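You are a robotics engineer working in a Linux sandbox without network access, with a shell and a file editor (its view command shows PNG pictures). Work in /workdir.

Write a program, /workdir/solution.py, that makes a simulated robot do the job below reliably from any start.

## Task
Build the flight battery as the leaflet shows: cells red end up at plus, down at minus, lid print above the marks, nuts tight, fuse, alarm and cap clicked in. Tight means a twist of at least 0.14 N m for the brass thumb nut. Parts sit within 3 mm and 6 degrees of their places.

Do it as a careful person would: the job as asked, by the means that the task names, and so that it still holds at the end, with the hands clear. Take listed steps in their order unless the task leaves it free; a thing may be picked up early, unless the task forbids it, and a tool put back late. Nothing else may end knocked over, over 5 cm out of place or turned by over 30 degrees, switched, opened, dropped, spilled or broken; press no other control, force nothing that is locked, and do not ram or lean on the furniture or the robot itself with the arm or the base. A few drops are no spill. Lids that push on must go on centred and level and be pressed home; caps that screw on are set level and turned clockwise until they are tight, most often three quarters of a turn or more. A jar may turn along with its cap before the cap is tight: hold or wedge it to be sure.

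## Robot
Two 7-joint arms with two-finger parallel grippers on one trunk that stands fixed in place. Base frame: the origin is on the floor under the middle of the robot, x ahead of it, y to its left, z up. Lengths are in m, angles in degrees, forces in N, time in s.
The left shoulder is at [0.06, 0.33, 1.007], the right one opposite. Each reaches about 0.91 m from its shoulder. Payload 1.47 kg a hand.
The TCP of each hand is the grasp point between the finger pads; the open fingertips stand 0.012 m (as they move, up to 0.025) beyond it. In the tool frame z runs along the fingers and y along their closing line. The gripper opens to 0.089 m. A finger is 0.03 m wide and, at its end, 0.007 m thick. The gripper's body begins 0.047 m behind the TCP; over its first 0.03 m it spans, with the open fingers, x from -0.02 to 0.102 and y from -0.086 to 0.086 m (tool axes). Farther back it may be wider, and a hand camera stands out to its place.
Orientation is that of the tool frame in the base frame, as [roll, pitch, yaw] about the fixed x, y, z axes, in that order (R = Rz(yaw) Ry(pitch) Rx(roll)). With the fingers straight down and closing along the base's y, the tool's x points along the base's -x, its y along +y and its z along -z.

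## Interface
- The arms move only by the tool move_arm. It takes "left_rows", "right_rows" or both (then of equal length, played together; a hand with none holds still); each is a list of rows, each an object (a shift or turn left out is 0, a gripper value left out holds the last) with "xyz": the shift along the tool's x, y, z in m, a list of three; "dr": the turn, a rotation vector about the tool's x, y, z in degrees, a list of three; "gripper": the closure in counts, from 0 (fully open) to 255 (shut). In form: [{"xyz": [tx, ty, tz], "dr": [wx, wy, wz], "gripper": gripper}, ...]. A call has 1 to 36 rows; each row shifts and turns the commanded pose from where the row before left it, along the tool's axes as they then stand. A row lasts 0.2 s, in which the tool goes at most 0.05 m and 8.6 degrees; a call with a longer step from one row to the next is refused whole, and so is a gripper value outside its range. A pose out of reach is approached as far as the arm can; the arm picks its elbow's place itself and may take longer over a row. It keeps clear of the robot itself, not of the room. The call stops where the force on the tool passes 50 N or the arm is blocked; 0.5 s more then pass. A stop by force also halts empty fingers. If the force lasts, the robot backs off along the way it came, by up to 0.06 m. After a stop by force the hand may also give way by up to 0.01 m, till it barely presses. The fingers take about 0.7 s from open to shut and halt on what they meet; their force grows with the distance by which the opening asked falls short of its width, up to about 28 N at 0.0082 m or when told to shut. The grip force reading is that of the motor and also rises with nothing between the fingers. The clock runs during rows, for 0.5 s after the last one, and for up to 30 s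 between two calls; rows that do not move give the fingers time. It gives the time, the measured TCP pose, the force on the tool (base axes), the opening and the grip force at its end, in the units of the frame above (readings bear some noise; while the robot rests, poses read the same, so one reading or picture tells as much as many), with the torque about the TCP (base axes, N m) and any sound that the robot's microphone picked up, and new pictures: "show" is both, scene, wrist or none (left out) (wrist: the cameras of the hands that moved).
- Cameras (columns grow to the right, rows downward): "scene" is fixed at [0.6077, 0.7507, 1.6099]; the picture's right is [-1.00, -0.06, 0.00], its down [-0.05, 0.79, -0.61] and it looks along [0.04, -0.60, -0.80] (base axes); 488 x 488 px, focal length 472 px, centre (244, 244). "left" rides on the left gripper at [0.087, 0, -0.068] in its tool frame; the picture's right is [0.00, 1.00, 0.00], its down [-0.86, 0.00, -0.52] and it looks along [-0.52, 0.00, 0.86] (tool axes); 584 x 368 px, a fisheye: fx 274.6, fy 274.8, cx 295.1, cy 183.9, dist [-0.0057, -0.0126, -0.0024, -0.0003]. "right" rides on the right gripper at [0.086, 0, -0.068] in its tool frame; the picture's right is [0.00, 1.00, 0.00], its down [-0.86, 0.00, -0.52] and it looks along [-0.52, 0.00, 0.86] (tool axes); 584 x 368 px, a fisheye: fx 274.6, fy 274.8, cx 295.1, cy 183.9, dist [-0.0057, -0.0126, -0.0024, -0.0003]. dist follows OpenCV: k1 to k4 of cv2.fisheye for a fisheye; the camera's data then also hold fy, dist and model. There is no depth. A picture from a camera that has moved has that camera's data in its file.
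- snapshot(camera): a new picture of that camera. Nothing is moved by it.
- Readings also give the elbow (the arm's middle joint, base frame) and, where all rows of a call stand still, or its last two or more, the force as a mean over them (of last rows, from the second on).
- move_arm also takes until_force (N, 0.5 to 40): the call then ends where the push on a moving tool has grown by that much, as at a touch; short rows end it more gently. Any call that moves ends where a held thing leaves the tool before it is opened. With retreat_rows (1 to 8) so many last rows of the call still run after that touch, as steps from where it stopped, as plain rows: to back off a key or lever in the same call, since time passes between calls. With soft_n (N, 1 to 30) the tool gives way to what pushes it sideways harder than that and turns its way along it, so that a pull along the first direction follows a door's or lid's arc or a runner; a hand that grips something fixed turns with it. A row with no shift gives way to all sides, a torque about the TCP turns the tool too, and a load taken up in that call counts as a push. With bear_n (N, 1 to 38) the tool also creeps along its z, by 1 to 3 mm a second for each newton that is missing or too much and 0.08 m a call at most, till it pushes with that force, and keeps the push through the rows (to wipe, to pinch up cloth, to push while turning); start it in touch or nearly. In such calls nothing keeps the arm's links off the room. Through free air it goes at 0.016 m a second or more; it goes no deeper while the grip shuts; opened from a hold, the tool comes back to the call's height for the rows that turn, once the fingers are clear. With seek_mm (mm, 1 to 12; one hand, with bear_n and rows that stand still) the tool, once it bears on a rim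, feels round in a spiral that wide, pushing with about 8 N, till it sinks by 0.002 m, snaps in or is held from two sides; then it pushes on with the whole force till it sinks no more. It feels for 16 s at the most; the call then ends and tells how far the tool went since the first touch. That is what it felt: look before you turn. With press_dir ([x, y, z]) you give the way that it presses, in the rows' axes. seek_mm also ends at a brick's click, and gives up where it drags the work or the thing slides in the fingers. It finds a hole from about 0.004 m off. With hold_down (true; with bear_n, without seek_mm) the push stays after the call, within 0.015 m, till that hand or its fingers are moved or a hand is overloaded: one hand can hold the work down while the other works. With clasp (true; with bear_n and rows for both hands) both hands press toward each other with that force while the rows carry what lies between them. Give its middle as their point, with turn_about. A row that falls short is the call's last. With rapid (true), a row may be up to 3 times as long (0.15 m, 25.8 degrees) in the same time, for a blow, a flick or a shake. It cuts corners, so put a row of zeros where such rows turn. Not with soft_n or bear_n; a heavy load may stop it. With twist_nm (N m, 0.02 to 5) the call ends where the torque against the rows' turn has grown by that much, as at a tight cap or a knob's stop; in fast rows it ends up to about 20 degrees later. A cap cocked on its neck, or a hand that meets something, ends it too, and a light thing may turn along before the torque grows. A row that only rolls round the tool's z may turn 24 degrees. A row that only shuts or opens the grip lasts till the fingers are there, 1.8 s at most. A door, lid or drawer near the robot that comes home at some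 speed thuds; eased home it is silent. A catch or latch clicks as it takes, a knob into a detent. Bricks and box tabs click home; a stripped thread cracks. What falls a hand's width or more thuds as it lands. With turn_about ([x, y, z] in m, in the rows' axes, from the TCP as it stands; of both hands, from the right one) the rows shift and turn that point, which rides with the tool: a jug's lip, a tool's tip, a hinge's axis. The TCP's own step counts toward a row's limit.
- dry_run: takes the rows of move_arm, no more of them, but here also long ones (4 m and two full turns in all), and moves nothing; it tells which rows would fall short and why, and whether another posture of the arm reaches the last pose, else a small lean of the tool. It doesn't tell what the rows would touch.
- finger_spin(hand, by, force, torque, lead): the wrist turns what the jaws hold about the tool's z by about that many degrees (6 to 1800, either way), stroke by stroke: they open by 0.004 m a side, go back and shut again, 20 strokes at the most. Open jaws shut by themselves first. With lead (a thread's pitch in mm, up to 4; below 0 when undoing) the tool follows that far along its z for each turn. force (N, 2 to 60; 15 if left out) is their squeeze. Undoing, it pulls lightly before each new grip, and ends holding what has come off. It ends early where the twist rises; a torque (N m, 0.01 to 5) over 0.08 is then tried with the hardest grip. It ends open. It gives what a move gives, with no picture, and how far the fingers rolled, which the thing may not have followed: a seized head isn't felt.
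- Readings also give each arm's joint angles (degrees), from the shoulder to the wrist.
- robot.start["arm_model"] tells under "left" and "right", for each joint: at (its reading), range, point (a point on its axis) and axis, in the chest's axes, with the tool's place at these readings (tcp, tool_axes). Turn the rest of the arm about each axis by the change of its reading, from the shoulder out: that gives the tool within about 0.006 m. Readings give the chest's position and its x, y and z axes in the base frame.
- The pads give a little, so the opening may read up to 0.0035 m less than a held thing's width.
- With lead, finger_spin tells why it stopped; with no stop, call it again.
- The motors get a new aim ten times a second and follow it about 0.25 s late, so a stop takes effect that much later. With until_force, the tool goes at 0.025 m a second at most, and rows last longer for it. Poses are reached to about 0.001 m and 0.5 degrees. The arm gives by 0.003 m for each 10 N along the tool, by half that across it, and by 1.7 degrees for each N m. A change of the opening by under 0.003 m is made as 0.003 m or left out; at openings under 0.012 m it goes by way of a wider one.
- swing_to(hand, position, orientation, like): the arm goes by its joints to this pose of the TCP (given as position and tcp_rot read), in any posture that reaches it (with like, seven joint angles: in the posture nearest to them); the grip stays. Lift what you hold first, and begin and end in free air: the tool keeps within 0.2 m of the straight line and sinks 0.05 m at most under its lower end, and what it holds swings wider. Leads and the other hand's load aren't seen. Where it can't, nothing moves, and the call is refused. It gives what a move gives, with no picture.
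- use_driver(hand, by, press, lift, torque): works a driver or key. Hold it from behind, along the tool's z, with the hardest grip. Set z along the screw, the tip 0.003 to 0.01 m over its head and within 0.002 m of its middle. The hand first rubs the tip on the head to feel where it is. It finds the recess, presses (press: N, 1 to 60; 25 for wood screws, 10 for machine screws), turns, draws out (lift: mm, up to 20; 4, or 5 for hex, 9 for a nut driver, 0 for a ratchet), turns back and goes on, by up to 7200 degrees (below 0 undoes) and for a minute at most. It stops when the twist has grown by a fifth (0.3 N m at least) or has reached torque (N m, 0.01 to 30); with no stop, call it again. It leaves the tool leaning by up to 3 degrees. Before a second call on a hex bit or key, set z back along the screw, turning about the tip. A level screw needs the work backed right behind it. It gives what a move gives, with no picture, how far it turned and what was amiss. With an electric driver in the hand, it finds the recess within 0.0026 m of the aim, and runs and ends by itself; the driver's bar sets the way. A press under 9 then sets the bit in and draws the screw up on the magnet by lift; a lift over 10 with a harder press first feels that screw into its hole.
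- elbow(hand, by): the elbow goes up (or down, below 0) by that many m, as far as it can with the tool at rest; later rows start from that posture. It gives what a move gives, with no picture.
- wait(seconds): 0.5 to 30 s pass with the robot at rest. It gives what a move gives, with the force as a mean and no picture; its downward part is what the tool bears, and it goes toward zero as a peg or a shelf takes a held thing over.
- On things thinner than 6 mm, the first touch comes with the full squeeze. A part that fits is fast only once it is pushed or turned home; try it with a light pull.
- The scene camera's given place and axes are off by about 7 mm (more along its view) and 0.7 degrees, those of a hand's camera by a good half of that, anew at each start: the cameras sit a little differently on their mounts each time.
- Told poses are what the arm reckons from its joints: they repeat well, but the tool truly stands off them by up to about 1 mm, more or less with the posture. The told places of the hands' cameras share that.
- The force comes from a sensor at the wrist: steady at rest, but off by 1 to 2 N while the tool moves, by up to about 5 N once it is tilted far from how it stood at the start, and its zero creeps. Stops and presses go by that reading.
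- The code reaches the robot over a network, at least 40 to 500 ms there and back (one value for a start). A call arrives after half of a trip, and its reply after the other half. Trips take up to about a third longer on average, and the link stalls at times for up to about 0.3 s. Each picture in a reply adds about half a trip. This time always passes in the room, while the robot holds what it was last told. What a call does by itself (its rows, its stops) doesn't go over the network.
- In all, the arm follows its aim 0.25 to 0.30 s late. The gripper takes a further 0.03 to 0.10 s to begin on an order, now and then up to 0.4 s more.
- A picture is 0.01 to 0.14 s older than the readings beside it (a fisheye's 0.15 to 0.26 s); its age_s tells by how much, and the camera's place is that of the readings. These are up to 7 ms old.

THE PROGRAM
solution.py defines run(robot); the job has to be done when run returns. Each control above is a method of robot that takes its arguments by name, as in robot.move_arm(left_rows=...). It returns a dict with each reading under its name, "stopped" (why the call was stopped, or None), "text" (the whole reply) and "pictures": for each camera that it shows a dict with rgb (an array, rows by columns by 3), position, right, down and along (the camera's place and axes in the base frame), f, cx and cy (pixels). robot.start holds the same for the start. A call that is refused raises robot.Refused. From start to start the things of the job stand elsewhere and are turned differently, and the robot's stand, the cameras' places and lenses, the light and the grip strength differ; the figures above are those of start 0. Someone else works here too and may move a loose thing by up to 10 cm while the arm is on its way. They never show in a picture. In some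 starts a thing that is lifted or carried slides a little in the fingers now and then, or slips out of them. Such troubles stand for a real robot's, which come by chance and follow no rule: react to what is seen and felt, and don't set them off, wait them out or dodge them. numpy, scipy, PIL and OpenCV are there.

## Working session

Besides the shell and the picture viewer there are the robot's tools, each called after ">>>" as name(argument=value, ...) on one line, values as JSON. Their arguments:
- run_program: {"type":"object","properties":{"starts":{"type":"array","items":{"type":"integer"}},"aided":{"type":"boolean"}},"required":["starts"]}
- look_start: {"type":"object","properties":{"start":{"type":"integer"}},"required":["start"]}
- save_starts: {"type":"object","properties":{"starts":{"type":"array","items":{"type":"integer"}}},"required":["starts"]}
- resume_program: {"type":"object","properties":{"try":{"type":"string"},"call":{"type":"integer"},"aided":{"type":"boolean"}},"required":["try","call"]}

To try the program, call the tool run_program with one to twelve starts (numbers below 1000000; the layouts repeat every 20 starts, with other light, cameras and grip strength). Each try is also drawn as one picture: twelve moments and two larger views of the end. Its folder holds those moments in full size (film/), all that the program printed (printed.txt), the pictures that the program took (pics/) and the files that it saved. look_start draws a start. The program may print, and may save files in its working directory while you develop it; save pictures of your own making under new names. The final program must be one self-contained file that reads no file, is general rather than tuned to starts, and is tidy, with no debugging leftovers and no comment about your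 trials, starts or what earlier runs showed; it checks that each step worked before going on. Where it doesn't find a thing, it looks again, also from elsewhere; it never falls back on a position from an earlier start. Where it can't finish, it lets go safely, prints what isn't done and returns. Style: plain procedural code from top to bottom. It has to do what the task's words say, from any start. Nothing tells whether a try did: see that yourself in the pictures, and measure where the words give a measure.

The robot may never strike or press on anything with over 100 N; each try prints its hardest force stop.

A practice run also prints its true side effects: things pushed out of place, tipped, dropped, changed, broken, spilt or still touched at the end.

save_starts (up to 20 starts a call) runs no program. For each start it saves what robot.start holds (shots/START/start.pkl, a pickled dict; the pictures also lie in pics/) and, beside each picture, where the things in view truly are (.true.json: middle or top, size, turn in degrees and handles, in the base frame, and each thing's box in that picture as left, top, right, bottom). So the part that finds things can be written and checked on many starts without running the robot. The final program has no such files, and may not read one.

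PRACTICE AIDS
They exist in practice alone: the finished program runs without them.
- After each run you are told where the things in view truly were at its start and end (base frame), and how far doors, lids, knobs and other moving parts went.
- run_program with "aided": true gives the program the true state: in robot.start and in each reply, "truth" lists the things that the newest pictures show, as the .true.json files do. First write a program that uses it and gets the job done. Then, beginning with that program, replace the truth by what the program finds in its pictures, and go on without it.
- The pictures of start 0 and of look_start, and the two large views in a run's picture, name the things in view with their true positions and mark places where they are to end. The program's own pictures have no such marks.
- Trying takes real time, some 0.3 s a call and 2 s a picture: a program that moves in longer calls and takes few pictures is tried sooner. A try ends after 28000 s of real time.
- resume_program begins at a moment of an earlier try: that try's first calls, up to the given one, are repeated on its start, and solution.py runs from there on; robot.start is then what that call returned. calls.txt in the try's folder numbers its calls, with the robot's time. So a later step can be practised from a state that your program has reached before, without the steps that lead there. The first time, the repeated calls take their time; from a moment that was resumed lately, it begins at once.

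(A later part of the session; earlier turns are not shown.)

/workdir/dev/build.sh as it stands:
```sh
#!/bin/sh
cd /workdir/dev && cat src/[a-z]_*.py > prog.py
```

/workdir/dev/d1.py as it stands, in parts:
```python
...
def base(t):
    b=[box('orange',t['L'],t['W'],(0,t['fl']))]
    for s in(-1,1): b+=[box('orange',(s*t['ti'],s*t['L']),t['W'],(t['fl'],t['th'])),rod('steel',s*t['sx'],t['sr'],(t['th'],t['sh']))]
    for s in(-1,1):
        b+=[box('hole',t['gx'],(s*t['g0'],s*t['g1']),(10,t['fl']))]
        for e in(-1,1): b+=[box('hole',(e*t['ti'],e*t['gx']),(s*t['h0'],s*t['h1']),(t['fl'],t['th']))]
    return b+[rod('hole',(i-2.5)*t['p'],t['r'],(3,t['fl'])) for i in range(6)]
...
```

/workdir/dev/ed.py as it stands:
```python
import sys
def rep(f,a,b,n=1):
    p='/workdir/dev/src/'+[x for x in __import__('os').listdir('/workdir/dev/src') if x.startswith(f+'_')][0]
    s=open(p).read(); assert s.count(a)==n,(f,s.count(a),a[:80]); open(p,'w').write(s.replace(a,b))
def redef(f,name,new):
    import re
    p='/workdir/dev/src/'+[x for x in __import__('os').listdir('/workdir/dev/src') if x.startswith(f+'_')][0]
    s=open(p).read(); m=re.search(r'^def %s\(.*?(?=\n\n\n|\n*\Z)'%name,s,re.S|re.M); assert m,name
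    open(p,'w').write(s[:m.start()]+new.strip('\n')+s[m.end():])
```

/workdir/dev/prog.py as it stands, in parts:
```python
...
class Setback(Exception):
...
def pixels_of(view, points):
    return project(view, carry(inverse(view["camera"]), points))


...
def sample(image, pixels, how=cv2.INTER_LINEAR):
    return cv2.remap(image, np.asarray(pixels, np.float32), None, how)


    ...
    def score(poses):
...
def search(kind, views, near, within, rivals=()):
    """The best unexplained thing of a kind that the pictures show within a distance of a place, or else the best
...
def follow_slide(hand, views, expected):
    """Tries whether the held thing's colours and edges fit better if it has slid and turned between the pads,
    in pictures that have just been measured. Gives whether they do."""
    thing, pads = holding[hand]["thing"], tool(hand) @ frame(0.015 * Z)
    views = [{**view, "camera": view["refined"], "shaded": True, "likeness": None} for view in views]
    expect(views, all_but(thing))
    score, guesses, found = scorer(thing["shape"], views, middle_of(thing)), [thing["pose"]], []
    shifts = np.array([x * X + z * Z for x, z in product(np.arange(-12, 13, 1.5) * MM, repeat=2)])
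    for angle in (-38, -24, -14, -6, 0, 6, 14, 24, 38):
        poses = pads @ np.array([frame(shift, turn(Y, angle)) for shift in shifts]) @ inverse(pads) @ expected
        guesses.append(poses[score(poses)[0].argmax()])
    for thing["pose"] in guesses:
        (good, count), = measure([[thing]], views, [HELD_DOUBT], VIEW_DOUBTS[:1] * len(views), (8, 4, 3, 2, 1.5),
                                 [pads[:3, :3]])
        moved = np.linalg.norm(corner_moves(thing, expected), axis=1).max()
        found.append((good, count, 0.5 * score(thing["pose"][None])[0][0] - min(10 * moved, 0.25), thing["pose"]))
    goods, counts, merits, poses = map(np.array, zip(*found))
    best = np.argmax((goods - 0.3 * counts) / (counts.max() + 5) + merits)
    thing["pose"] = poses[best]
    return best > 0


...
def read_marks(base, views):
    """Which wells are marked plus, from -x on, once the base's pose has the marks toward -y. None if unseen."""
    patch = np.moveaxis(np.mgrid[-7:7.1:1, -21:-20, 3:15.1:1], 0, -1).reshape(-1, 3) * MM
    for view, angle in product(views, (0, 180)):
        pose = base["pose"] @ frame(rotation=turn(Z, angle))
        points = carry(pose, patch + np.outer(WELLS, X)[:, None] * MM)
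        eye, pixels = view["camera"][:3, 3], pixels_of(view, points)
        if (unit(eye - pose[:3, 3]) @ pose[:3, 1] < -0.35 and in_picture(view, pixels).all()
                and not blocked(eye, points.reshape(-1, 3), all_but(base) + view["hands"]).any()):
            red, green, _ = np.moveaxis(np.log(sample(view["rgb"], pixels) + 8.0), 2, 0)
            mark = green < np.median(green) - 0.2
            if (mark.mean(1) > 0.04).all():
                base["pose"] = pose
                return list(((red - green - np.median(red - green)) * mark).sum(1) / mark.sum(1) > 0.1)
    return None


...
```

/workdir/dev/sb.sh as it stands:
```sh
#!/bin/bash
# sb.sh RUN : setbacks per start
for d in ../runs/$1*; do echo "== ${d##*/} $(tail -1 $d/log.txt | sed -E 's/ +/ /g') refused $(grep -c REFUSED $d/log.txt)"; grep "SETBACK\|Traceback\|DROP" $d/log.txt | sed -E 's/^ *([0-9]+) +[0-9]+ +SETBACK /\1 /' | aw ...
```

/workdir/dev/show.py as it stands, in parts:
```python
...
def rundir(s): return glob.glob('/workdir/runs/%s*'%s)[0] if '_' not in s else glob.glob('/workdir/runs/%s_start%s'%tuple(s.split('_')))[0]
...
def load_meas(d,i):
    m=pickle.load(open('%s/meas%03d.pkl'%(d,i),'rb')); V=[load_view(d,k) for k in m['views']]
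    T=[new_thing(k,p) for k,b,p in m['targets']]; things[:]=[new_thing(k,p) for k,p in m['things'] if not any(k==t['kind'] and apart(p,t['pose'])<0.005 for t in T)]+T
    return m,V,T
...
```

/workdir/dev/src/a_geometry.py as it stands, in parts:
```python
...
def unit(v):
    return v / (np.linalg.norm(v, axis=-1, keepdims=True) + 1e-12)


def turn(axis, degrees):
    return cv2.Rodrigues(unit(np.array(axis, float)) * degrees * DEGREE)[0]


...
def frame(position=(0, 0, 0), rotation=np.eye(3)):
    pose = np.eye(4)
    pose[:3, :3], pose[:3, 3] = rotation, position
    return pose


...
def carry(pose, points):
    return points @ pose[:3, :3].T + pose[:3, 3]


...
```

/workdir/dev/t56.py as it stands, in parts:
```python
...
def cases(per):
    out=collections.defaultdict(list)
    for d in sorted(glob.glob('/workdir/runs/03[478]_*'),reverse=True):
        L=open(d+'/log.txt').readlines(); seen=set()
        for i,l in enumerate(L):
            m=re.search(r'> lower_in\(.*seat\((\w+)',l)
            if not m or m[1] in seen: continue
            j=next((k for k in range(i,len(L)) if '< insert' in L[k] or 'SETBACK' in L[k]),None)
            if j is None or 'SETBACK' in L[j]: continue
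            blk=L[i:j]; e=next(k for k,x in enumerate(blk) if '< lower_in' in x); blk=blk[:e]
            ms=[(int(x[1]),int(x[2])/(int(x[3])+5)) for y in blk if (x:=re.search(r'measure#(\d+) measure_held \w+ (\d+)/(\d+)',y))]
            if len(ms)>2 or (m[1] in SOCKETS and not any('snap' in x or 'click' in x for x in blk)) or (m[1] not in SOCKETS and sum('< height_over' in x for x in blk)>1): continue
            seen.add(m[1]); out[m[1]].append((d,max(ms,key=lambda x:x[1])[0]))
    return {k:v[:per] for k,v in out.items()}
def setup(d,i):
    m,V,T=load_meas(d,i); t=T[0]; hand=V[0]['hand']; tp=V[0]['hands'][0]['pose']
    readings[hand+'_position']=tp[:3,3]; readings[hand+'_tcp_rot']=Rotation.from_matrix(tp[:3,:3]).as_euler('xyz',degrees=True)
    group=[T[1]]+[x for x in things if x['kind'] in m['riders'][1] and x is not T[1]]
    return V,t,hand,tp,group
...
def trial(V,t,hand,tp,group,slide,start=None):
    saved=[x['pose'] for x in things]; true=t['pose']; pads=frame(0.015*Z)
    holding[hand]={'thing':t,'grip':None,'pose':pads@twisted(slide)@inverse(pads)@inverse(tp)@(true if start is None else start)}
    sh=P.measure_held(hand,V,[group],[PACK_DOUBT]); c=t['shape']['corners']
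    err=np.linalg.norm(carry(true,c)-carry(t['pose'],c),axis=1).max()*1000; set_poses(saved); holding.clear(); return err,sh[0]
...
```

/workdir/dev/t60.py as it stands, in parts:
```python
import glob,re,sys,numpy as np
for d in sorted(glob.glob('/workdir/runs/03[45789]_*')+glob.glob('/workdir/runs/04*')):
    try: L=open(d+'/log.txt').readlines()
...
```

```bash
cd /workdir/dev; ./sb.sh 039 | cut -c1-400; cat k.sh
```

```text
== 039_start800 1148 1802 END real 1457 cpu 287 mem 247 refused 0
176 pick the cell slipped out of the fingers; 584 offer the link slipped out of the fingers; 814 pick the panel slipped out of the fingers; 923 pick the lid slipped out of the fingers; 1095 set_down there is no clear way to set a part down x17
== 039_start802 1773 3125 END real 2563 cpu 832 mem 260 refused 0
825 offer the lid slipped out of the fingers; 883 pick the lid slipped out of the fingers; 1122 set_down the nut slipped out of the fingers x2; 1286 inspect no camera gets near the nut; 1326 inspect the nut is not where it was; 1356 advance no loose nut is to be seen; 1430 inspect the nut is not where it was; 1477 inspect no camera gets near the nut; 1505 advance no loose nut is to be seen x2; 156
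== 039_start803 1557 2918 END real 2348 cpu 723 mem 220 refused 0
326 set_down the cell slipped out of the fingers; 365 inspect the cell is not where it was; 489 drag no hand gets at the cell; 528 inspect the cell is not where it was x11; 1053 advance no loose cell is to be seen x19
== 039_start807 1473 2788 END real 1967 cpu 315 mem 221 refused 1
476 align the grid is not to be seen in the fingers
== 039_start808 1227 2540 END real 1861 cpu 265 mem 215 refused 0

== 039_start809 1235 2664 END real 1862 cpu 253 mem 226 refused 0

== 039_start811 1289 2501 END real 1824 cpu 267 mem 214 refused 0

== 039_start812 1266 2367 END real 1815 cpu 279 mem 214 refused 0

== 039_start815 1646 2984 END real 2191 cpu 366 mem 226 refused 0
142 pick the cell slipped out of the fingers; 504 align the grid is not to be seen in the fingers; 587 inspect the grid does not stay put x2; 720 align the grid is not to be seen in the fingers
== 039_start818 1689 3128 END real 2246 cpu 350 mem 224 refused 0
513 align the grid is not to be seen in the fingers x4
#!/bin/bash
# k.sh RUN_START from to [width]: key events only
f=$(ls -d ../runs/${1/_/*start})/log.txt
awk -v a=$2 -v b=$3 '$1+0>=a && $1+0<=b' $f | grep "SETBACK\|DROP\|> pick\|> drag\|> hand_over\|> set_down\|< plan_hand\|< plan_stag\|< search\|travel FAILED\|heard\|> put_away\|> slide_rack\|Error" | sed -E 's/^ *([0-9]+) +[0-9]+ +/\1 /; s/ m[-0-9.]+ f[0-9.]+//g; s/(-?[0-9]+)\.[0-9]([] ])/\1\2/g; s/ +/ /g; s/plan_staging\(.*\) =/stage =/; s/plan_handover\(.*\) = \[?(None|plan).*/handover \1/; s/search\([a-z]+ \[[^=]*=/search/; s/ open [0-9/]+//; s/ F \[.*heard/ heard/' | cut -c1-${4:-130}
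```

```bash
cd /workdir/dev; ./k.sh 039_800 905 1100 170; awk '$1>=1075 && $1<=1100' ../runs/039_start800/log.txt | cut -c1-200 | head -40; echo; ./k.sh 039_802 1090 1440 170
```

```text
912 < stage = [plan(right c8 X place lean 30),False] 6s
912 < handover None
912 > pick(lid[ 855 -308 756] up[0.04 0.08 1. ] yaw109 plan(right c8 X place lean 30))
923 SETBACK pick the lid slipped out of the fingers
953 < search lid[ 852 -306 756. ] up[0.04 0.08 1. ] yaw109 
963 < stage = [plan(right c9 X place lean 30),False] 5s
963 < handover None
963 > pick(lid[ 853. -307 756] up[0.04 0.09 1. ] yaw109 plan(right c9 X place lean 30))
977 > set_down(right P[550. -0. 740.] z[-0. 0. 1.] x[ 0. 1. -0.] 0.0290)
1003 < stage = [plan(left c6 X place lean 6),False] 9s
1003 < handover None
1003 > pick(lid[550 2 750. ] up[0. 0. 1.] yaw90 plan(left c6 X place lean 6))
1016 > set_down(left P[700. 30. 740.] z[-0. 0. 1.] x[ 0. 1. -0.] 0.0290)
1043 < stage = [plan(left c6 X place lean 6),False] 13s
1043 < handover None
1043 > pick(lid[700 29 750. ] up[-0. 0. 1.] yaw90 plan(left c6 X place lean 6))
1056 > set_down(left P[670. -30. 740.] z[-0. 0. 1.] x[ 0. 1. -0.] 0.0290)
1080 < stage = [plan(right c9 X place lean 5),True] 5s
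1080 > pick(lid[670 -30 750. ] up[-0. 0. 1.] yaw90 plan(right c9 X place lean 5))
1095 > set_down(right P[730. -30. 740.] z[ 0. -0. 1.] x[-0. -1. -0.] 0.0290)
1095 travel FAILED right P[727 -30. 818] z[ 0 0. -0.99] x[ 0.99 -0. 0 ]
1095 travel FAILED right P[727 -30. 858] z[ 0 0. -0.99] x[ 0.99 -0. 0 ]
1095 SETBACK set_down there is no clear way to set a part down
1095 > put_away(right)
1098 > set_down(right P[730. -30. 740.] z[ 0. -0. 1.] x[-0. -1. -0.] 0.0290)
1098 travel FAILED right P[727 -30. 818] z[ 0 -0.01 -0.99] x[ 0.99 -0. 0 ]
1098 travel FAILED right P[727 -30. 858] z[ 0 -0.01 -0.99] x[ 0.99 -0. 0 ]
1098 SETBACK set_down there is no clear way to set a part down
1098 > put_away(right)
1075 1699   views [(229, 'r')]
1080 1708   views [(230, 'r')]
1080 1708  < inspect = [{},{},{}] 4s
1080 1708  < plan_transfer(lid[670.9 -30.6 750. ] up[-0.  0.  1.] yaw90.3 m0.87 f0.82 arr [0.0] [0.04, -0.0002, 0.055]) = None 
1080 1708   < plan_transfer(lid[670.9 -30.6 750. ] up[-0.  0.  1.] yaw90.3 m0.87 f0.82 arr arr) = plan(left c5.6 X place lean 6 open 29/29) 
1080 1708   < plan_transfer(lid[700.  30. 750.] up[0. 0. 1.] yaw90.0 m0.87 f0.82 arr [0.0] [0.04, -0.0002, 0.055]) = None 
1080 1708   < plan_transfer(lid[670.9 -30.6 750. ] up[-0.  0.  1.] yaw90.3 m0.87 f0.82 arr arr) = plan(right c5.8 X place lean 6 open 29/29) 
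1080 1708   < plan_transfer(lid[730. -30. 750.] up[0. 0. 1.] yaw90.0 m0.87 f0.82 arr [0.0] [0.04, -0.0002, 0.055]) = None 
1080 1708   < plan_transfer(lid[670.9 -30.6 750. ] up[-0.  0.  1.] yaw90.3 m0.87 f0.82 arr arr) = plan(right c6.3 X place lean 6 open 29/29) 
1080 1708   < plan_transfer(lid[550.   0. 750.] up[0. 0. 1.] yaw90.0 m0.87 f0.82 arr [0.0] [0.04, -0.0002, 0.055]) = None 
1080 1708   < plan_transfer(lid[670.9 -30.6 750. ] up[-0.  0.  1.] yaw90.3 m0.87 f0.82 arr arr) = plan(right c7.8 X place lean 0 open 29/29) 
1080 1708   < plan_transfer(lid[550.   0. 750.] up[0. 0. 1.] yaw-90.0 m0.87 f0.82 arr [0.0] [0.04, -0.0002, 0.055]) = None 
1080 1708   < plan_transfer(lid[670.9 -30.6 750. ] up[-0.  0.  1.] yaw90.3 m0.87 f0.82 arr arr) = plan(right c8.3 X place lean 0 open 29/29) 
1080 1708   < plan_transfer(lid[670. -30. 750.] up[0. 0. 1.] yaw90.0 m0.87 f0.82 arr [0.0] [0.04, -0.0002, 0.055]) = None 
1080 1708   < plan_transfer(lid[670.9 -30.6 750. ] up[-0.  0.  1.] yaw90.3 m0.87 f0.82 arr arr) = plan(right c9.3 X place lean 5 open 29/29) 
1080 1708   < plan_transfer(lid[730. -30. 750.] up[0. 0. 1.] yaw-90.0 m0.87 f0.82 arr [0.0] [0.04, -0.0002, 0.055]) = plan(right c2.2 Y place lean 11 open 58/58) 
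1080 1708  < plan_staging(lid[670.9 -30.6 750. ] up[-0.  0.  1.] yaw90.3 m0.87 f0.82 [0.0, 0.0, 1.0] arr [0.04, -0.0002, 0.055]) = [plan(right c9.3 X place lean 5 open 29/29),True] 5s
1080 1708  > pick(lid[670.9 -30.6 750. ] up[-0.  0.  1.] yaw90.3 m0.87 f0.82 plan(right c9.3 X place lean 5 open 29/29))
1080 1708   > grasp(lid[670.9 -30.6 750. ] up[-0.  0.  1.] yaw90.3 m0.87 f0.82 plan(right c9.3 X place lean 5 open 29/29))
1081 1708    . move_arm right [709.7 -91.4 845. ] F [0.4, -2.4, -0.7] T [0.39, 0.0, 0.01] w88.8  
1088 1729    views [(231, 'r')]
1088 1729    measure#165 grasp lid 222/259 d[ 1.01 -0.79  0.26] r[-0.2 -1.   0. ]
1088 1729    measure#166 grasp lid 1329/1530 d[ 0.96 -0.68  0.13] r[-0.2 -0.5  0. ]
1089 1729    . move_arm right [673.4 -30.9 829.1] F [-0.3, -1.4, 0.6] T [0.22, -0.04, -0.02] w28.8  
1091 1732    . move_arm right [674.6 -32.1 785.6] F [-0.3, -1.0, 1.0] T [0.16, -0.05, -0.02] w28.8  
1092 1735    . move_arm right [674.4 -31.7 778.8] F [-0.2, -1.1, 0.8] T [0.16, -0.02, -0.02] w28.8  
1093 1737    . move_arm right [674.4 -31.7 778.8] F [-0.1, -1.3, 0.8] T [0.21, -0.01, -0.02] w23.5  
1093 1738   < grasp = 0.7000 
1095 1741  < pick = None 
1095 1741  > set_down(right P[730. -30. 740.] z[ 0. -0.  1.] x[-0. -1. -0.] 0.0290)
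1095 1741   travel FAILED right P[727.4 -30.  818.8] z[ 0.1   0.   -0.99] x[ 0.99 -0.    0.1 ]
1095 1741   travel FAILED right P[727.4 -30.  858.8] z[ 0.1   0.   -0.99] x[ 0.99 -0.    0.1 ]
1095 1741   SETBACK set_down there is no clear way to set a part down
1095 1741 > free_hands()
1095 1741  > put_away(right)
1098 1744   views [(232, 'r')]
1098 1744   measure#167 measure_held lid 189/244 d[-0.36 -0.2   0.26] r[-0.4  0.2  0.3]
1098 1744   > set_down(right P[730. -30. 740.] z[ 0. -0.  1.] x[-0. -1. -0.] 0.0290)
1098 1744    travel FAILED right P[727.1 -30.  818.5] z[ 0.1  -0.01 -0.99] x[ 0.99 -0.    0.1 ]
1098 1744    travel FAILED right P[727.1 -30.  858.5] z[ 0.1  -0.01 -0.99] x[ 0.99 -0.    0.1 ]

1104 < stage = [plan(right c1 Y place lean 0),True] 
1104 > pick(nut[ 524 -132. 747] up[-0. -0. 1.] yaw-12 plan(right c1 Y place lean 0))
1118 > set_down(right P[ 550. -210. 748.] z[ 0. -0. 1.] x[ 0.77 -0.64 -0. ] 0.0360)
1122 SETBACK set_down the nut slipped out of the fingers
1123 travel FAILED right P[ 543 -204 861] z[ 0.04 -0.04 -1. ] x[-0.76 0.64 -0.06]
1152 < search nut[ 561 -219 758] up[-1. -0.01 0.04] yaw-53 
1165 < stage = [plan(right c7 Y place lean 66),True] 13s
1165 > pick(nut[ 561 -219 758. ] up[-1. -0.01 -0. ] yaw-131 plan(right c7 Y place lean 66))
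1176 > set_down(right P[ 549 -148 749] z[ 0 -0.18 0.98] x[-0.49 0.85 0.21] 0.0300)
1204 < search nut[ 549 -148 757] up[-0. -0.01 -1. ] yaw-180 6s
1204 < stage = [plan(right c18 Y place lean 24),True] 24s
1204 > pick(nut[ 549 -148 755] up[ 0. 0. -1.] yaw-180 plan(right c18 Y place lean 24))
1217 > set_down(right P[ 555 -214 764. ] z[-0.77 0.64 0. ] x[ 0. -0. 1.] 0.0360)
1240 < stage = [plan(right c7 Y place lean 66),True] 12s
1240 > pick(nut[ 550 -209 758. ] up[-1. -0.01 0. ] yaw-129 plan(right c7 Y place lean 66))
1251 > set_down(right P[ 549 -148 749] z[ 0 -0.18 0.98] x[-0.49 0.85 0.21] 0.0300)
1253 . swing_to right [ 487. -234 804] heard: thud | 
1253 SETBACK set_down the nut slipped out of the fingers
1254 . move_arm right [ 487 -237 853] heard: thud
1284 < search nut[620 -51 754] up[ 0.92 -0.11 -0.37] yaw-8 14s
1286 SETBACK inspect no camera gets near the nut
1314 < search nut[597 -78 800] up[ 0.99 -0.06 0.12] yaw-148 10s
1326 < search None 7s
1326 SETBACK inspect the nut is not where it was
1356 < search None 12s
1356 SETBACK advance no loose nut is to be seen
1384 < search nut[624 -32 766] up[-0.35 -0.79 -0.51] yaw-101 13s
1396 < search nut[619. -31 749] up[0.04 0.02 1. ] yaw-0 11s
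1396 < stage = [None,False] 16s
1430 < search None 9s
1430 SETBACK inspect the nut is not where it was
```

```bash
cd /workdir/dev; ./k.sh 039_803 300 600 170; echo; ./k.sh 039_803 1000 1060 170; for s in 807 815 818; do grep -B6 "SETBACK align" ../runs/039_start$s/log.txt | grep "measure#" | cut -c1-190; done
```

```text
311 < stage = [plan(left c15 Y place lean 36),True] 29s
311 > pick(cell[ 547. -150 775. ] up[-0. -0. 1.] yaw120 plan(left c15 Y place lean 36))
325 > set_down(left P[523 397 750] z[0.77 0.64 0. ] x[-0. -0. 1.] 0.0370)
326 SETBACK set_down the cell slipped out of the fingers
327 . move_arm left [514 -71. 959. ] heard: thud
357 < search cell[634. 239 782. ] up[ 0.01 -0. 1. ] yaw-143 6s
365 < search None 
365 SETBACK inspect the cell is not where it was
395 < search cell[684 402 773] up[0.01 0. 1. ] yaw60 5s
403 < stage = [plan(left c15 Y place lean 29),True] 29s
403 > pick(cell[634 239 783. ] up[ 0. -0. 1.] yaw-108 plan(left c15 Y place lean 29))
416 > set_down(left P[553 427 750] z[0.77 0.64 0. ] x[ 0. 0. -1.] 0.0370)
436 > pick(cell[577 453 750] up[ 0.99 -0.11 -0. ] yaw-50 plan(left c7 Y place lean 54))
489 < search cell[685 403 775] up[-0. -0.01 1. ] yaw-108 
489 < stage = [None,False] 7s
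489 > drag(cell[685 403 775. ] up[0. 0. 1.] yaw-108.0)
489 SETBACK drag no hand gets at the cell
528 < search None 
528 SETBACK inspect the cell is not where it was
558 < search cell[684 402 773] up[-0.02 -0.01 1. ] yaw-120 3s
567 < search None 
567 SETBACK inspect the cell is not where it was
597 < search cell[684 402 773] up[-0.02 -0.01 1. ] yaw-108 4s

1023 < search None 
1023 SETBACK inspect the cell is not where it was
1053 < search(pack of 6 [0.6249, 0.0123, 0.74] 0.2000) = pack of 6[629 -8 799] up[-0. 0. 1.] yaw-84 
1053 < search None 5s
1053 SETBACK advance no loose cell is to be seen
 476  815     measure#59 measure_held grid 180/444 d[-0.09 -0.12 -0.3 ] r[-0.1  0.   0.2]; base 55/73 d[-0.21  0.02  0.14] r[-0.  -0.  -0.1]
 476  815     measure#60 measure_held grid 0/0 d[0. 0. 0.] r[ 0.  0. -0.]; base 0/0 d[0. 0. 0.] r[0. 0. 0.]
 504  844     measure#79 measure_held grid 620/928 d[ 0.32 -0.27  0.15] r[-0.   0.1 -0. ]; base 391/559 d[ 0.03 -0.08 -0.66] r[-0. -0.  0.]
 504  844     measure#80 measure_held grid 66/398 d[0.   0.22 0.05] r[-0. -0. -0.]; base 299/416 d[0.03 0.26 0.01] r[ 0.  -0.   0.1]
 720 1219     measure#135 measure_held grid 614/915 d[ 0.35  0.15 -1.68] r[-0.3  0.  -0.1]; base 405/582 d[ 0.36 -0.44 -0.47] r[ 0.  0. -0.]
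 720 1219     measure#136 measure_held grid 30/274 d[0.02 0.18 0.19] r[0.2 0.1 0.1]; base 366/614 d[ 0.18 -0.04 -0.04] r[-0. -0.  0.]
 513  858     measure#83 measure_held grid 529/792 d[-0.2   0.   -1.34] r[-0.1  0.1 -0. ]; base 368/493 d[ 0.07 -0.24 -0.22] r[-0.  0. -0.]
 513  858     measure#84 measure_held grid 54/258 d[0.09 0.09 0.41] r[-0.1  0.1  0.1]; base 317/428 d[-0.18 -0.12 -0.16] r[-0. -0.  0.]
 586  982     measure#108 measure_held grid 571/821 d[ 0.5   1.   -1.26] r[-0.1  0.3  0. ]; base 368/508 d[-0.08  0.15 -0.07] r[-0. -0.  0.]
 586  982     measure#109 measure_held grid 40/236 d[-0.07 -0.09  0.29] r[ 0.1 -0.1  0. ]; base 308/428 d[ 0.58 -0.55 -0.14] r[-0.  -0.   0.1]
 660 1104     measure#133 measure_held grid 555/794 d[-0.22 -0.05 -1.39] r[-0.2  0.4 -0.1]; base 366/502 d[-0.04  0.08 -0.17] r[-0.   0.   0.1]
 660 1104     measure#134 measure_held grid 52/252 d[0.07 0.08 0.18] r[-0. -0.  0.]; base 316/429 d[ 0.28 -0.35 -0.17] r[-0. -0.  0.]
 737 1233     measure#159 measure_held grid 577/809 d[-0.09  0.08  0.52] r[ 0.2  0.3 -0. ]; base 341/495 d[ 0.73 -0.19 -0.17] r[-0.  -0.  -0.1]
 737 1233     measure#160 measure_held grid 53/279 d[-0.17 -0.2   0.08] r[ 0.2 -0.1 -0. ]; base 297/423 d[ 0.39 -0.27 -0.07] r[-0.  -0.   0.2]
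```

```bash
cd /workdir/dev; grep "> advance\|> pick\|> set_down\|< plan_stag\|SETBACK\|< search(cell\|find_marks" ../runs/039_start803/log.txt | awk '$1<=330' | sed -E 's/ m[-0-9.]+ f[0-9.]+//g; s/ +/ /g' | cut -c1-170
```

```text
 54 73 < search(cell [0.7, 0.0] 1) = cell[627.4 62.5 773.8] up[-0. -0. 1.] yaw-60.0 
 54 73 < search(cell [0.7, 0.0] 1) = cell[569.6 240.3 782. ] up[ 0.02 -0. -1. ] yaw73.1 
 54 73 < search(cell [0.7, 0.0] 1) = cell[634.3 180.1 782.5] up[ 0. -0.01 -1. ] yaw-34.9 
 54 73 < search(cell [0.7, 0.0] 1) = cell[684.8 402. 773.2] up[-0. 0. 1.] yaw-24.0 
 54 73 < search(cell [0.7, 0.0] 1) = cell[634.3 240. 782.1] up[-0. 0. 1.] yaw-108.0 
 54 73 < search(cell [0.7, 0.0] 1) = cell[634.4 299.9 782.4] up[ 0.01 -0.01 -1. ] yaw-95.9 
 62 111 > pick(cell[627.4 62.6 775. ] up[0. 0. 1.] yaw-36.0 plan(left c1.0 Y place lean 5 open 37/37))
 73 135 > set_down(left P[ 550. -150. 740.] z[0. 0. 1.] x[ 1. -0. -0.] 0.0370)
 96 175 > pick(base[705.8 -50.8 799.8] up[0. 0. 1.] yaw-176.5 plan(right c2.5 Y place lean 0 open 58/58))
 109 203 > set_down(right P[625. 15. 740.] z[0. 0. 1.] x[-0. -1. 0.] 0.0580)
 140 258 > find_marks()
 146 271 < find_marks = [False,False,False,False,False,False] 
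 146 271 > advance(seat(cell [-62. 0. 76.]))
 155 285 > pick(cell[570.2 238.3 783. ] up[ 0. -0. -1.] yaw73.1 plan(left c0.1 Y place lean 0 open 37/37))
 191 343 > advance(seat(cell [-38. 0. 76.]))
 200 358 > pick(cell[634.4 180.3 783. ] up[ 0. -0. -1.] yaw-82.9 plan(left c0.1 Y place lean 0 open 37/37))
 254 435 > advance(seat(cell [-12. 0. 76.]))
 265 453 > pick(cell[634.3 299.8 783. ] up[ 0. -0. -1.] yaw-95.9 plan(left c0.1 Y place lean 0 open 37/37))
 301 512 > advance(seat(cell [12. 0. 76.]))
 311 528 < plan_staging(cell[ 547. -150.7 775. ] up[-0. -0. 1.] yaw120.0 [-0.0, 0.0, -1.0] arr [0.0, 0.0, 0.101]) = [plan(left c15.2 Y place lean 36 open 37/37),True] 29s
 311 528 > pick(cell[ 547. -150.7 775. ] up[-0. -0. 1.] yaw120.0 plan(left c15.2 Y place lean 36 open 37/37))
 325 585 > set_down(left P[523.2 397.5 750.5] z[0.77 0.64 0. ] x[-0. -0. 1.] 0.0370)
 326 587 SETBACK set_down the cell slipped out of the fingers
```

```bash
cd /workdir/dev; grep -h "< find_marks" ../runs/0[2-3]*/log.txt | sed 's/.*= //' | sort | uniq -c; grep -A8 "> find_marks" ../runs/039_start803/log.txt | cut -c1-160; cat show.py | cut -c1-220
```

```text
      1 [False,False,False,False,False,False] 
     58 [True,False,True,False,True,False] 
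     17 [True,False,True,False,True,False] 2s
     12 [True,False,True,False,True,False] 3s
 140  258 > find_marks()
 146  271  views [(27, 'l')]
 146  271  measure#8 is_there base 349/531 d[ 1.   -0.77  0.39] r[0. 0. 0.]
 146  271 < find_marks = [False,False,False,False,False,False] 
 146  271 > advance(seat(cell [-62.   0.  76.]))
 146  271  > inspect(cell[569.6 240.3 783. ] up[-0.  0. -1.] yaw73.1 m0.66 f0.74)
 147  271   . move_arm left [590.2  -0.  841. ] F [-0.4, -0.3, 2.1] T [0.01, 0.09, 0.02] w88.7  
 150  276   views [(28, 'l')]
 155  285   views [(29, 'l')]
# show.py run_dir scale radius m40 v12 ... : overlays of measures (m) or views (v) into a.png
from off import *
def rundir(s): return glob.glob('/workdir/runs/%s*'%s)[0] if '_' not in s else glob.glob('/workdir/runs/%s_start%s'%tuple(s.split('_')))[0]
def load_view(d,i):
    v=pickle.load(open('%s/view%03d.pkl'%(d,i),'rb')); v['rgb']=cv2.imdecode(v['png'],1)
    v['hands']=[{'kind':'hand','pose':p,'shape':hand_shape(round(w/MM))} for p,w in v['hands']]
    v['hands'][0]['shape']={**v['hands'][0]['shape'],'blocks':v['hands'][0]['shape']['blocks'][:-4]}
    return v
def load_meas(d,i):
    m=pickle.load(open('%s/meas%03d.pkl'%(d,i),'rb')); V=[load_view(d,k) for k in m['views']]
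    T=[new_thing(k,p) for k,b,p in m['targets']]; things[:]=[new_thing(k,p) for k,p in m['things'] if not any(k==t['kind'] and apart(p,t['pose'])<0.005 for t in T)]+T
    return m,V,T
def overlay(v,T,s,r,centre):
    im=draw(v,[],s,(centre,r) if r else None,1.4); lo=np.round(pixels_of(v,centre)).astype(int)-r if r else np.zeros(2)
    for t in T:
        pts,tan=visible_edges(t,v['camera'][:3,3],all_but(t)+v['hands'])
        if not len(pts): continue
        uv=((pixels_of(v,pts)-lo+0.5)*s-0.5).round().astype(int); ok=(uv>=0).all(1)&(uv[:,0]<im.shape[1]-1)&(uv[:,1]<im.shape[0]-1)
        for a in(0,1): im[uv[ok,1]+a,uv[ok,0]]=(0,255,255)
    return im
def refit_cameras(V,T,doubt=spread(2,0.4)):
    for v in V:
        tw=np.zeros(6); st=doubt**-2.0
        for reach in(7,5,3,2,1.5):
            cam=v['camera']@twisted(tw); M=np.diag(st); p=-st*tw
            for t in T:
                pts,tan=visible_edges(t,cam[:3,3],all_but(t)+v['hands']); k=in_picture(v,project(v,carry(inverse(cam),pts)),6)
                if k.any():
                    o,w,sl=edge_terms(v,cam,pts[k],tan[k],reach); J=-twist_terms(cam,pts[k],sl); M+=J.T@(J*w[:,None]); p+=J.T@(w*o)
            tw+=np.linalg.solve(M,p)
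        v['camera']=v['camera']@twisted(tw); print('view',v['id'],'shift',tw[:3]*1000,np.degrees(tw[3:]))
if __name__=='__main__':
    d=rundir(sys.argv[1]); s=float(sys.argv[2]); r=int(sys.argv[3]); ims=[]
    for a in sys.argv[4:]:
        if a[0]=='m':
            m,V,T=load_meas(d,int(a[1:])); V=[{**v,'camera':c} for v,c in zip(V,m['refined'])] if 'refined' in m else V
            ims+=[overlay(v,T,s,r,middle_of(T[0])) for v in V]
        else:
            i,_,k=a[1:].partition(':'); v=load_view(d,int(i)); things[:]=[new_thing(*x) for x in v['things']]
            c=min(of_kind(k),key=lambda t:np.linalg.norm(pixels_of(v,middle_of(t))-(292,184))) if k else None
            ims.append(overlay(v,things if a[0]=='v' else [],s,r if k else 0,middle_of(c) if k else np.zeros(3)))
    lib.sheet(ims,max(1,min(len(ims),1400//ims[0].shape[1])))
```

```bash
cd /workdir/dev; python3 show.py 039_803 4 150 m8; cat > t61.py <<'EOF'
from show import *
import re
for d in sorted(glob.glob('/workdir/runs/03[45789]_*')):
    try: L=open(d+'/log.txt').readlines()
    except: continue
    i=[k for k,l in enumerate(L) if '< find_marks' in l]
    if not i: continue
    m,V,T=load_meas(d,int(re.search(r'measure#(\d+)',L[i[0]-1])[1])); view=V[0]; base=T[0]
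    patch = np.moveaxis(np.mgrid[-7:7.1:1, -21:-20, 3:15.1:1], 0, -1).reshape(-1, 3) * MM
    for angle in(0,180):
        pose = base["pose"] @ frame(rotation=turn(Z, angle)); points = carry(pose, patch + np.outer(WELLS, X)[:, None] * MM)
        eye, pixels = view["camera"][:3, 3], pixels_of(view, points)
        if unit(eye - pose[:3, 3]) @ pose[:3, 1] < -0.35:
            rgb=sample(view["rgb"], pixels); red, green, _ = np.moveaxis(np.log(rgb + 8.0), 2, 0)
            mark = green < np.median(green) - 0.2
            print(d[-12:].replace('_start',' '),np.median(rgb,axis=(0,1)).astype(int),(mark.mean(1)*100).astype(int),(100*((red - green - np.median(red - green)) * mark).sum(1) / mark.sum(1)).astype(int))
EOF
python3 t61.py
```

```text
034 409 [115  70  38] [27 16 29 18 28 21] [55 -6 56 -7 58 -3]
034 410 [177 109  59] [30 17 27 16 32 16] [51 -8 59 -8 55 -9]
034 411 [71 41 24] [22 18 25 19 40 27] [38 -2 38  0 25 -5]
034 413 [75 44 24] [23 16 24 12 26 20] [43 -5 47 -6 40 -5]
034 414 [160  92  47] [30 16 28 17 28 16] [47 -1 53 -2 54  0]
034 415 [96 57 32] [25 16 25 15 23 13] [35 -1 37  0 38  0]
034 416 [130  80  43] [29 20 27 18 23 12] [47 -4 51 -3 56 -2]
034 417 [157  93  49] [27 16 28 16 26 12] [48 -2 46 -3 48  0]
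034 418 [75 47 27] [31 20 26 20 29 21] [36 -3 44 -5 45 -3]
034 419 [54 31 14] [22 15 24 17 26 15] [52 -2 46 -4 41 -3]
035 500 [117  70  39] [29 17 29 16 28 15] [50 -3 55 -4 55 -4]
035 502 [133  79  41] [28 17 31 16 33 17] [50 -1 48 -3 44 -1]
035 503 [73 44 25] [22 14 27 16 25 18] [47 -1 37 -6 37 -3]
035 504 [162 101  54] [28 16 29 18 29 17] [47 -2 51 -3 52 -3]
035 507 [74 43 22] [24 15 22 13 26 12] [41 -9 47 -7 42 -6]
035 509 [156  96  55] [30 17 28 17 26 16] [48 -3 52 -6 53 -5]
035 512 [136  83  45] [24 14 23 15 24 14] [46 -6 47 -5 44 -1]
035 515 [74 46 26] [28 20 30 19 28 16] [38 -3 39 -5 39 -5]
035 516 [151  89  48] [29 17 26 16 27 16] [49 -4 54 -5 55 -4]
035 518 [96 59 33] [27 17 29 18 29 20] [39 -2 41 -5 44 -5]
037 600 [149  90  49] [28 21 23 15 24 15] [42 -2 49 -2 49 -1]
037 602 [134  84  48] [26 17 27 16 26 16] [ 53 -10  55 -11  61  -9]
037 603 [68 41 23] [26 16 28 16 30 15] [44 -4 39 -3 37 -3]
037 604 [126  78  43] [34 16 27 16 27 17] [44 -1 55 -3 57 -3]
037 605 [121  76  42] [27 14 28 14 27 16] [ 44  -8  49 -12  50 -10]
037 606 [68 42 24] [28 16 30 16 27 16] [41 -6 37 -2 38 -3]
037 607 [83 48 23] [27 16 27 16 33 16] [ 52  -9  53 -10  42  -6]
037 608 [143  86  49] [21 13 25 16 25 15] [45 -4 44 -6 45 -7]
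037 612 [108  66  35] [26 16 28 16 32 19] [ 54 -16  54 -15  48 -10]
037 618 [101  60  34] [24 15 27 16 29 18] [36 -2 40 -2 43 -4]
038 701 [63 36 18] [23 16 25 17 29 17] [46 -8 48 -8 43 -6]
038 708 [147  90  49] [28 15 25 15 27 16] [45 -2 50 -2 51 -2]
038 709 [148  86  46] [29 17 29 17 29 15] [54 -4 57 -5 58 -2]
038 710 [133  78  41] [31 16 27 17 30 18] [43 -1 55 -3 49 -2]
038 711 [81 50 31] [28 19 24 18 26 16] [32 -1 40  1 28 -1]
038 713 [76 45 23] [23 12 20 11 22 13] [40 -4 48 -5 39 -5]
038 714 [150  92  50] [29 16 28 17 27 16] [51 -9 54 -8 57 -6]
038 717 [154  97  53] [31 18 29 16 27 16] [48 -5 53 -5 55 -5]
038 718 [110  68  37] [29 15 26 15 26 16] [33 -2 42 -4 45 -4]
038 719 [63 39 21] [23 16 27 20 29 16] [ 52 -12  49  -8  45  -9]
039 800 [136  83  44] [26 16 26 16 26 16] [54 -5 57 -7 56 -6]
039 802 [158  95  49] [31 20 31 18 28 17] [51 -5 52 -5 59 -3]
039 803 [144  84  42] [ 7  7  7  6  6 10] [-4 -5 -5 -5 -6 -5]
039 807 [73 43 22] [23 15 24 15 26 16] [49 -7 46 -8 44 -5]
039 808 [146  89  49] [26 17 24 16 22 16] [42 -3 49 -7 51 -8]
039 809 [136  84  44] [30 18 29 19 26 16] [49 -5 48 -5 52 -4]
039 811 [86 55 32] [13 13 28 18 20 19] [31 -2 30  1 25 -2]
039 812 [118  74  39] [26 16 26 16 31 22] [ 57 -11  56 -10  47  -5]
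039 815 [85 49 27] [22 14 22 11 24 12] [40 -2 46 -2 40 -3]
039 818 [88 53 30] [29 20 27 16 25 15] [36 -1 44 -2 47 -3]
```

View /workdir/dev/a.png

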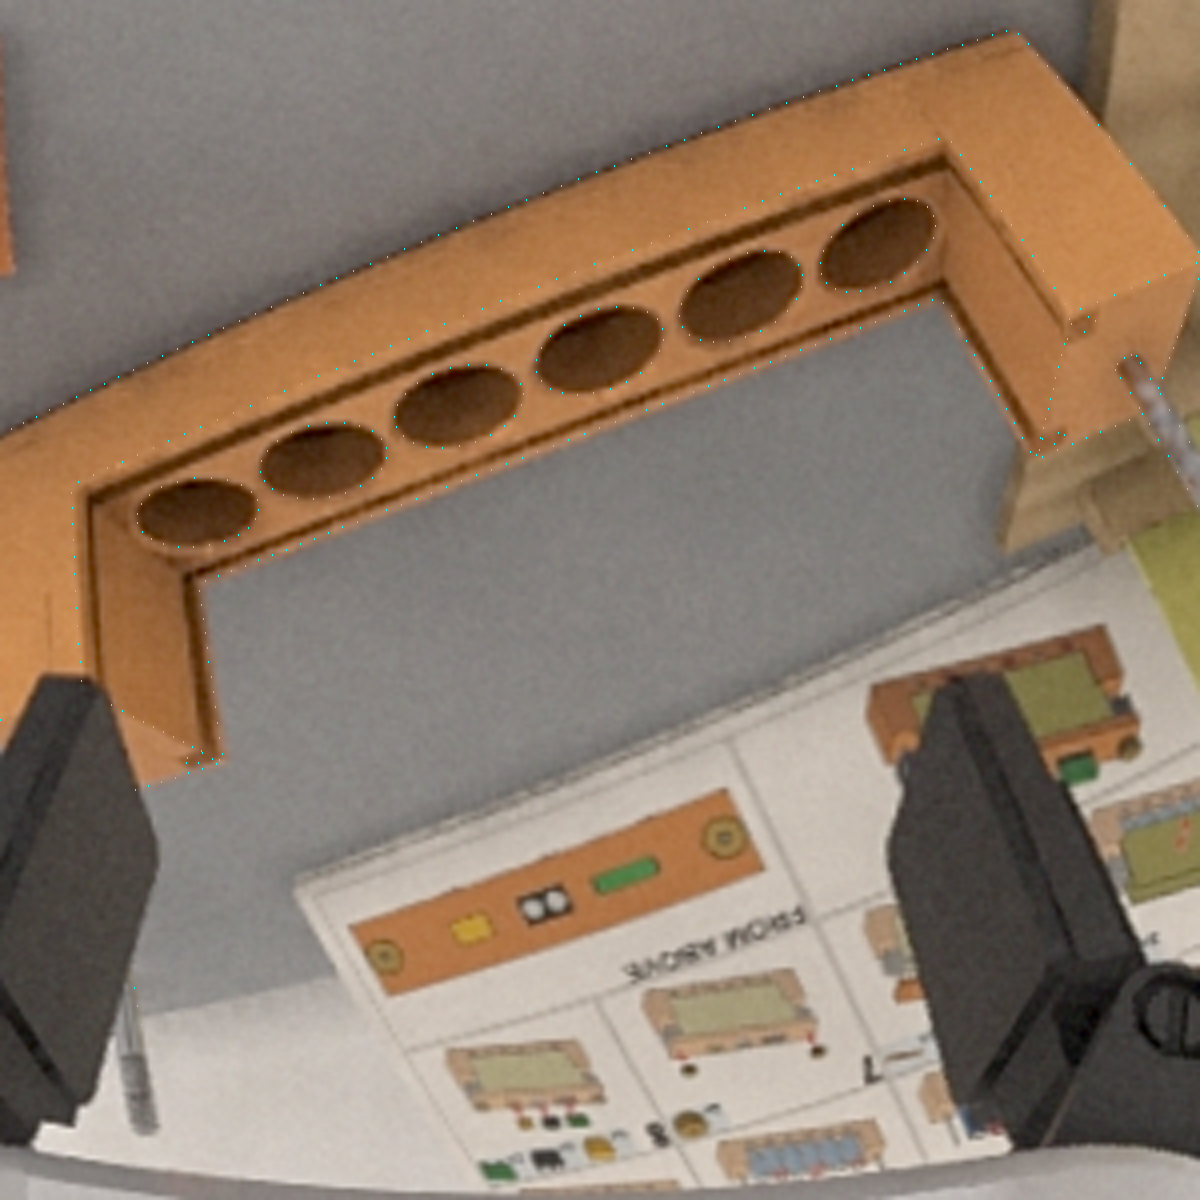

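```bash
cd /workdir/dev; cat > /tmp/e1.py <<'EOF'
from ed import *
rep('g','''            if (mark.mean(1) > 0.04).all():
                base["pose"] = pose
                return list(((red - green - np.median(red - green)) * mark).sum(1) / mark.sum(1) > 0.1)
''','''            plus = ((red - green - np.median(red - green)) * mark).sum(1) > 0.14 * mark.sum(1)
            if (mark.mean(1) > 0.06).all() and 2 * plus.sum() == len(plus):
                base["pose"] = pose
                return list(plus)
''')
EOF
PYTHONPATH=. python3 /tmp/e1.py; ./build.sh; cat > t62.py <<'EOF'
import warnings; warnings.simplefilter('ignore')
from t56 import *
import inspect as I
src=I.getsource(P.follow_slide).replace("    thing[\"pose\"] = poses[best]","    print(np.c_[goods,counts,merits,[score(p[None])[0][0] for p in poses],[score(p[None])[1][0] for p in poses]].round(2).T,best)\n    thing[\"pose\"] = poses[best]")
exec(src,P.__dict__)
np.set_printoptions(suppress=True,linewidth=200)
for a in sys.argv[1:]:
    r,i=a.split(':'); print(a,trial(*setup(rundir(r),int(i)),np.zeros(6)))
EOF
python3 t62.py 039_807:59 039_815:79 039_818:83; grep -n "areas" src/a_geometry.py src/b_shapes.py
```

```text
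[[180.    38.    55.   101.   120.    60.    68.   120.    68.    16.  ]
 [452.   343.   378.   384.   394.   492.   470.   449.   358.   106.  ]
 [  0.06  -0.12  -0.11  -0.06  -0.03   0.06  -0.1   -0.15  -0.23  -0.28]
 [  0.14   0.26   0.27   0.38   0.34   0.47   0.22   0.2    0.04  -0.06]
 [  0.55   0.7    0.57   0.59   0.7    0.64   0.9    0.69   0.91   0.37]] 0
039_807:59 (np.float64(0.5732556836819076), np.float64(0.4043956043956044))
[[602.   137.   167.   198.   222.   575.   267.   227.   138.    52.  ]
 [917.   751.   727.   780.   853.   916.   932.   892.   754.   408.  ]
 [  0.3   -0.25  -0.2   -0.1    0.06   0.3    0.18  -0.07  -0.31  -0.95]
 [  0.61  -0.01   0.09   0.3    0.43   0.62   0.65   0.37  -0.12  -1.39]
 [  0.84   0.82   0.79   0.98   0.86   0.85   1.18   1.47   1.57   2.36]] 0
039_815:79 (np.float64(0.4094143562598621), np.float64(0.6713665943600867))
[[550.    78.   144.   171.   234.   425.   211.   147.   124.    51.  ]
 [793.   746.   719.   866.   760.   797.   764.   856.   750.   250.  ]
 [  0.35  -0.24  -0.19  -0.13   0.12   0.32   0.08  -0.1   -0.2   -6.11]
 [  0.7    0.03   0.11   0.24   0.51   0.72   0.42   0.31   0.1  -11.73]
 [  0.78   0.79   0.85   0.83   0.88   0.87   0.79   1.     0.98  30.61]] 0
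039_818:83 (np.float64(0.24246303811056488), np.float64(0.6854636591478697))
src/b_shapes.py:106:    areas = []
src/b_shapes.py:110:        areas.append(np.maximum(normals @ sight, 0) * free)
src/b_shapes.py:114:            "areas": np.array(areas, np.float32) / np.sum(areas, axis=1).mean()}
```

```bash
cd /workdir/dev; cat > /tmp/e1.py <<'EOF'
from ed import *
rep('f','''    for angle in (-38, -24, -14, -6, 0, 6, 14, 24, 38):
''','''
    def coloured(poses):
        explained, shown = score(poses)
        return explained / np.maximum(shown, 1)

    for angle in np.array([-38, -24, -14, -6, 0, 6, 14, 24, 38]) * min(0.05 / thing["shape"]["radius"], 1):
''')
rep('f','guesses.append(poses[score(poses)[0].argmax()])','guesses.append(poses[coloured(poses).argmax()])')
rep('f','0.5 * score(thing["pose"][None])[0][0] -','0.5 * coloured(thing["pose"][None])[0] -')
EOF
PYTHONPATH=. python3 /tmp/e1.py; ./build.sh; (python3 t56.py grid,link,cap > /tmp/a1.txt 2>&1) & (python3 t56.py lid,panel,nut > /tmp/a2.txt 2>&1); wait; cat /tmp/a1.txt /tmp/a2.txt | grep still
```

```text
grid still [0.3 0.2 0.5 0.3 0.3 0.3 0.2 0.2] slid: <1.5 0.81 <3 0.94 >6 0.06
link still [0.5 1.5 1.6 0.7 0.3 0.4 0.4 0.3] slid: <1.5 0.72 <3 0.81 >6 0.12
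cap still [0.3 0.2 1.1 0.3 0.2 0.3 0.3 0.6] slid: <1.5 0.84 <3 1.00 >6 0.00
lid still [0.3 0.1 0.1 0.2 0.2 0.  0.2 0.1] slid: <1.5 0.91 <3 0.97 >6 0.00
panel still [0.3 0.1 0.4 0.4 0.5 0.1 0.2 0.4] slid: <1.5 0.78 <3 0.97 >6 0.03
nut still [0.5 0.7 0.2 0.2 0.2 1.2 0.2 0.5] slid: <1.5 0.91 <3 0.94 >6 0.00
```

```bash
cd /workdir/dev; ls ../runs/039_start800/state* | tail -28 | xargs -n1 basename | tr '\n' ' '; sed -n 60,66p dbg.py | cut -c1-400; cat t35.py | cut -c1-250 | head -30
```

```text
state0792.pkl state0814.pkl state0844.pkl state0863.pkl state0884.pkl state0901.pkl state0923.pkl state0953.pkl state0991.pkl state1026.pkl state1064.pkl state1095.pkl state1098.pkl state1101.pkl state1104.pkl state1107.pkl state1110.pkl state1113.pkl state1116.pkl state1119.pkl state1122.pkl state1125.pkl state1128.pkl state1131.pkl state1134.pkl state1137.pkl state1140.pkl state1146.pkl     try: pickle.dump({'things':P.things,'holding':P.holding,'mounts':P.mounts,'whites':P.whites,'readings':P.readings,'aims':P.aims,'homes':P.homes,'sounds':P.sounds,'seats':G['seats'],'name':name,'args':a[1:]},open('state%04d.pkl'%G['calls'],'wb'))
    finally:
        for t,s in zip(P.things,shapes): t['shape']=s
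def restore(path):
    s=pickle.load(open(path,'rb'))
    P.things[:]=s['things']
    for t in P.things: t['shape']=P.shape_of(t['kind'])
# offline: dropped small parts in random rests -> how many stagings until a fitting plan exists
from t9 import *
def setup(n,upto):
    load_things(n); base=of_kind('base')[0]; pose,way=site_for(base)
    for t in way:
        plan=plan_transfer(t,*staging_choices(t,Z,pose[:3,3],0.17)); t['pose']=settled(t['shape'],plan['goal'])
    base['pose']=pose; base['fitted']=None
    for place in seats_of([1,0,1,0,1,0]):
        t=[t for t in of_kind(place['kind']) if 'fitted' not in t][0]
        if place['kind']==upto: return t,place
        t['pose']=host_of(place)['pose']@place['pose']; t['fitted']=place
def scatter(t,rest,rng):
    while True:
        spot=(rng.uniform(0.53,0.8),rng.uniform(-0.4,0.4))
        R=turn(Z,rng.uniform(0,360))@turn_onto(unit(np.array(rest,float)),Z)
        p=settled(t['shape'],frame((*spot,TABLE+0.02),R)@frame(-t['shape']['middle']))
        for q,room in resting_places(t,[p[:3,:3]],[spot],0.01,all_but(t)): t['pose']=q; return
if __name__=='__main__':
  rng=np.random.default_rng(int(sys.argv[4]) if len(sys.argv)>4 else 0); kind=sys.argv[1]; rest=eval(sys.argv[2])
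  for n in eval(sys.argv[3]):
    t,place=setup(n,kind); scatter(t,rest,rng); up=place['pose'][2,:3]; t0=time.time()
    goals=host_of(place)['pose']@place['pose']@symmetries(kind); way=side_step(place)+(STATIONS[kind][0]+25)*MM*Z
    at=lambda: '(%.2f,%.2f %s)'%(*middle_of(t)[:2],'up' if t['pose'][2,:3]@up>0.9 else 'dn' if t['pose'][2,:3]@up<-0.9 else '%d'%np.degrees(np.arctan2(*(t['pose'][:3,:3]@up)[1::-1])))
    s=at()
    for k in range(5):
        if plan:=plan_transfer(t,goals,np.zeros(len(goals)),way): s+=' FIT '+show(t,plan).split(' open')[0]; break
        plan=plan_staging(t,up,goals,way)[0]
        if not plan: s+=' NONE'; break
        s+=' '+show(t,plan).split(' open')[0][-16:]+' d%d'%(height_of(t['shape'],plan['goal'])*1000+.5); t['pose']=settled(t['shape'],plan['goal']); s+=' '+at()
    print(n,s,'%.0fs'%(time.time()-t0),flush=True)
```

View /workdir/runs/039_start800/film/09_1363s.png

```text
The path /workdir/runs/039_start800/film/09_1363s.png does not exist. Please provide a valid path.
```

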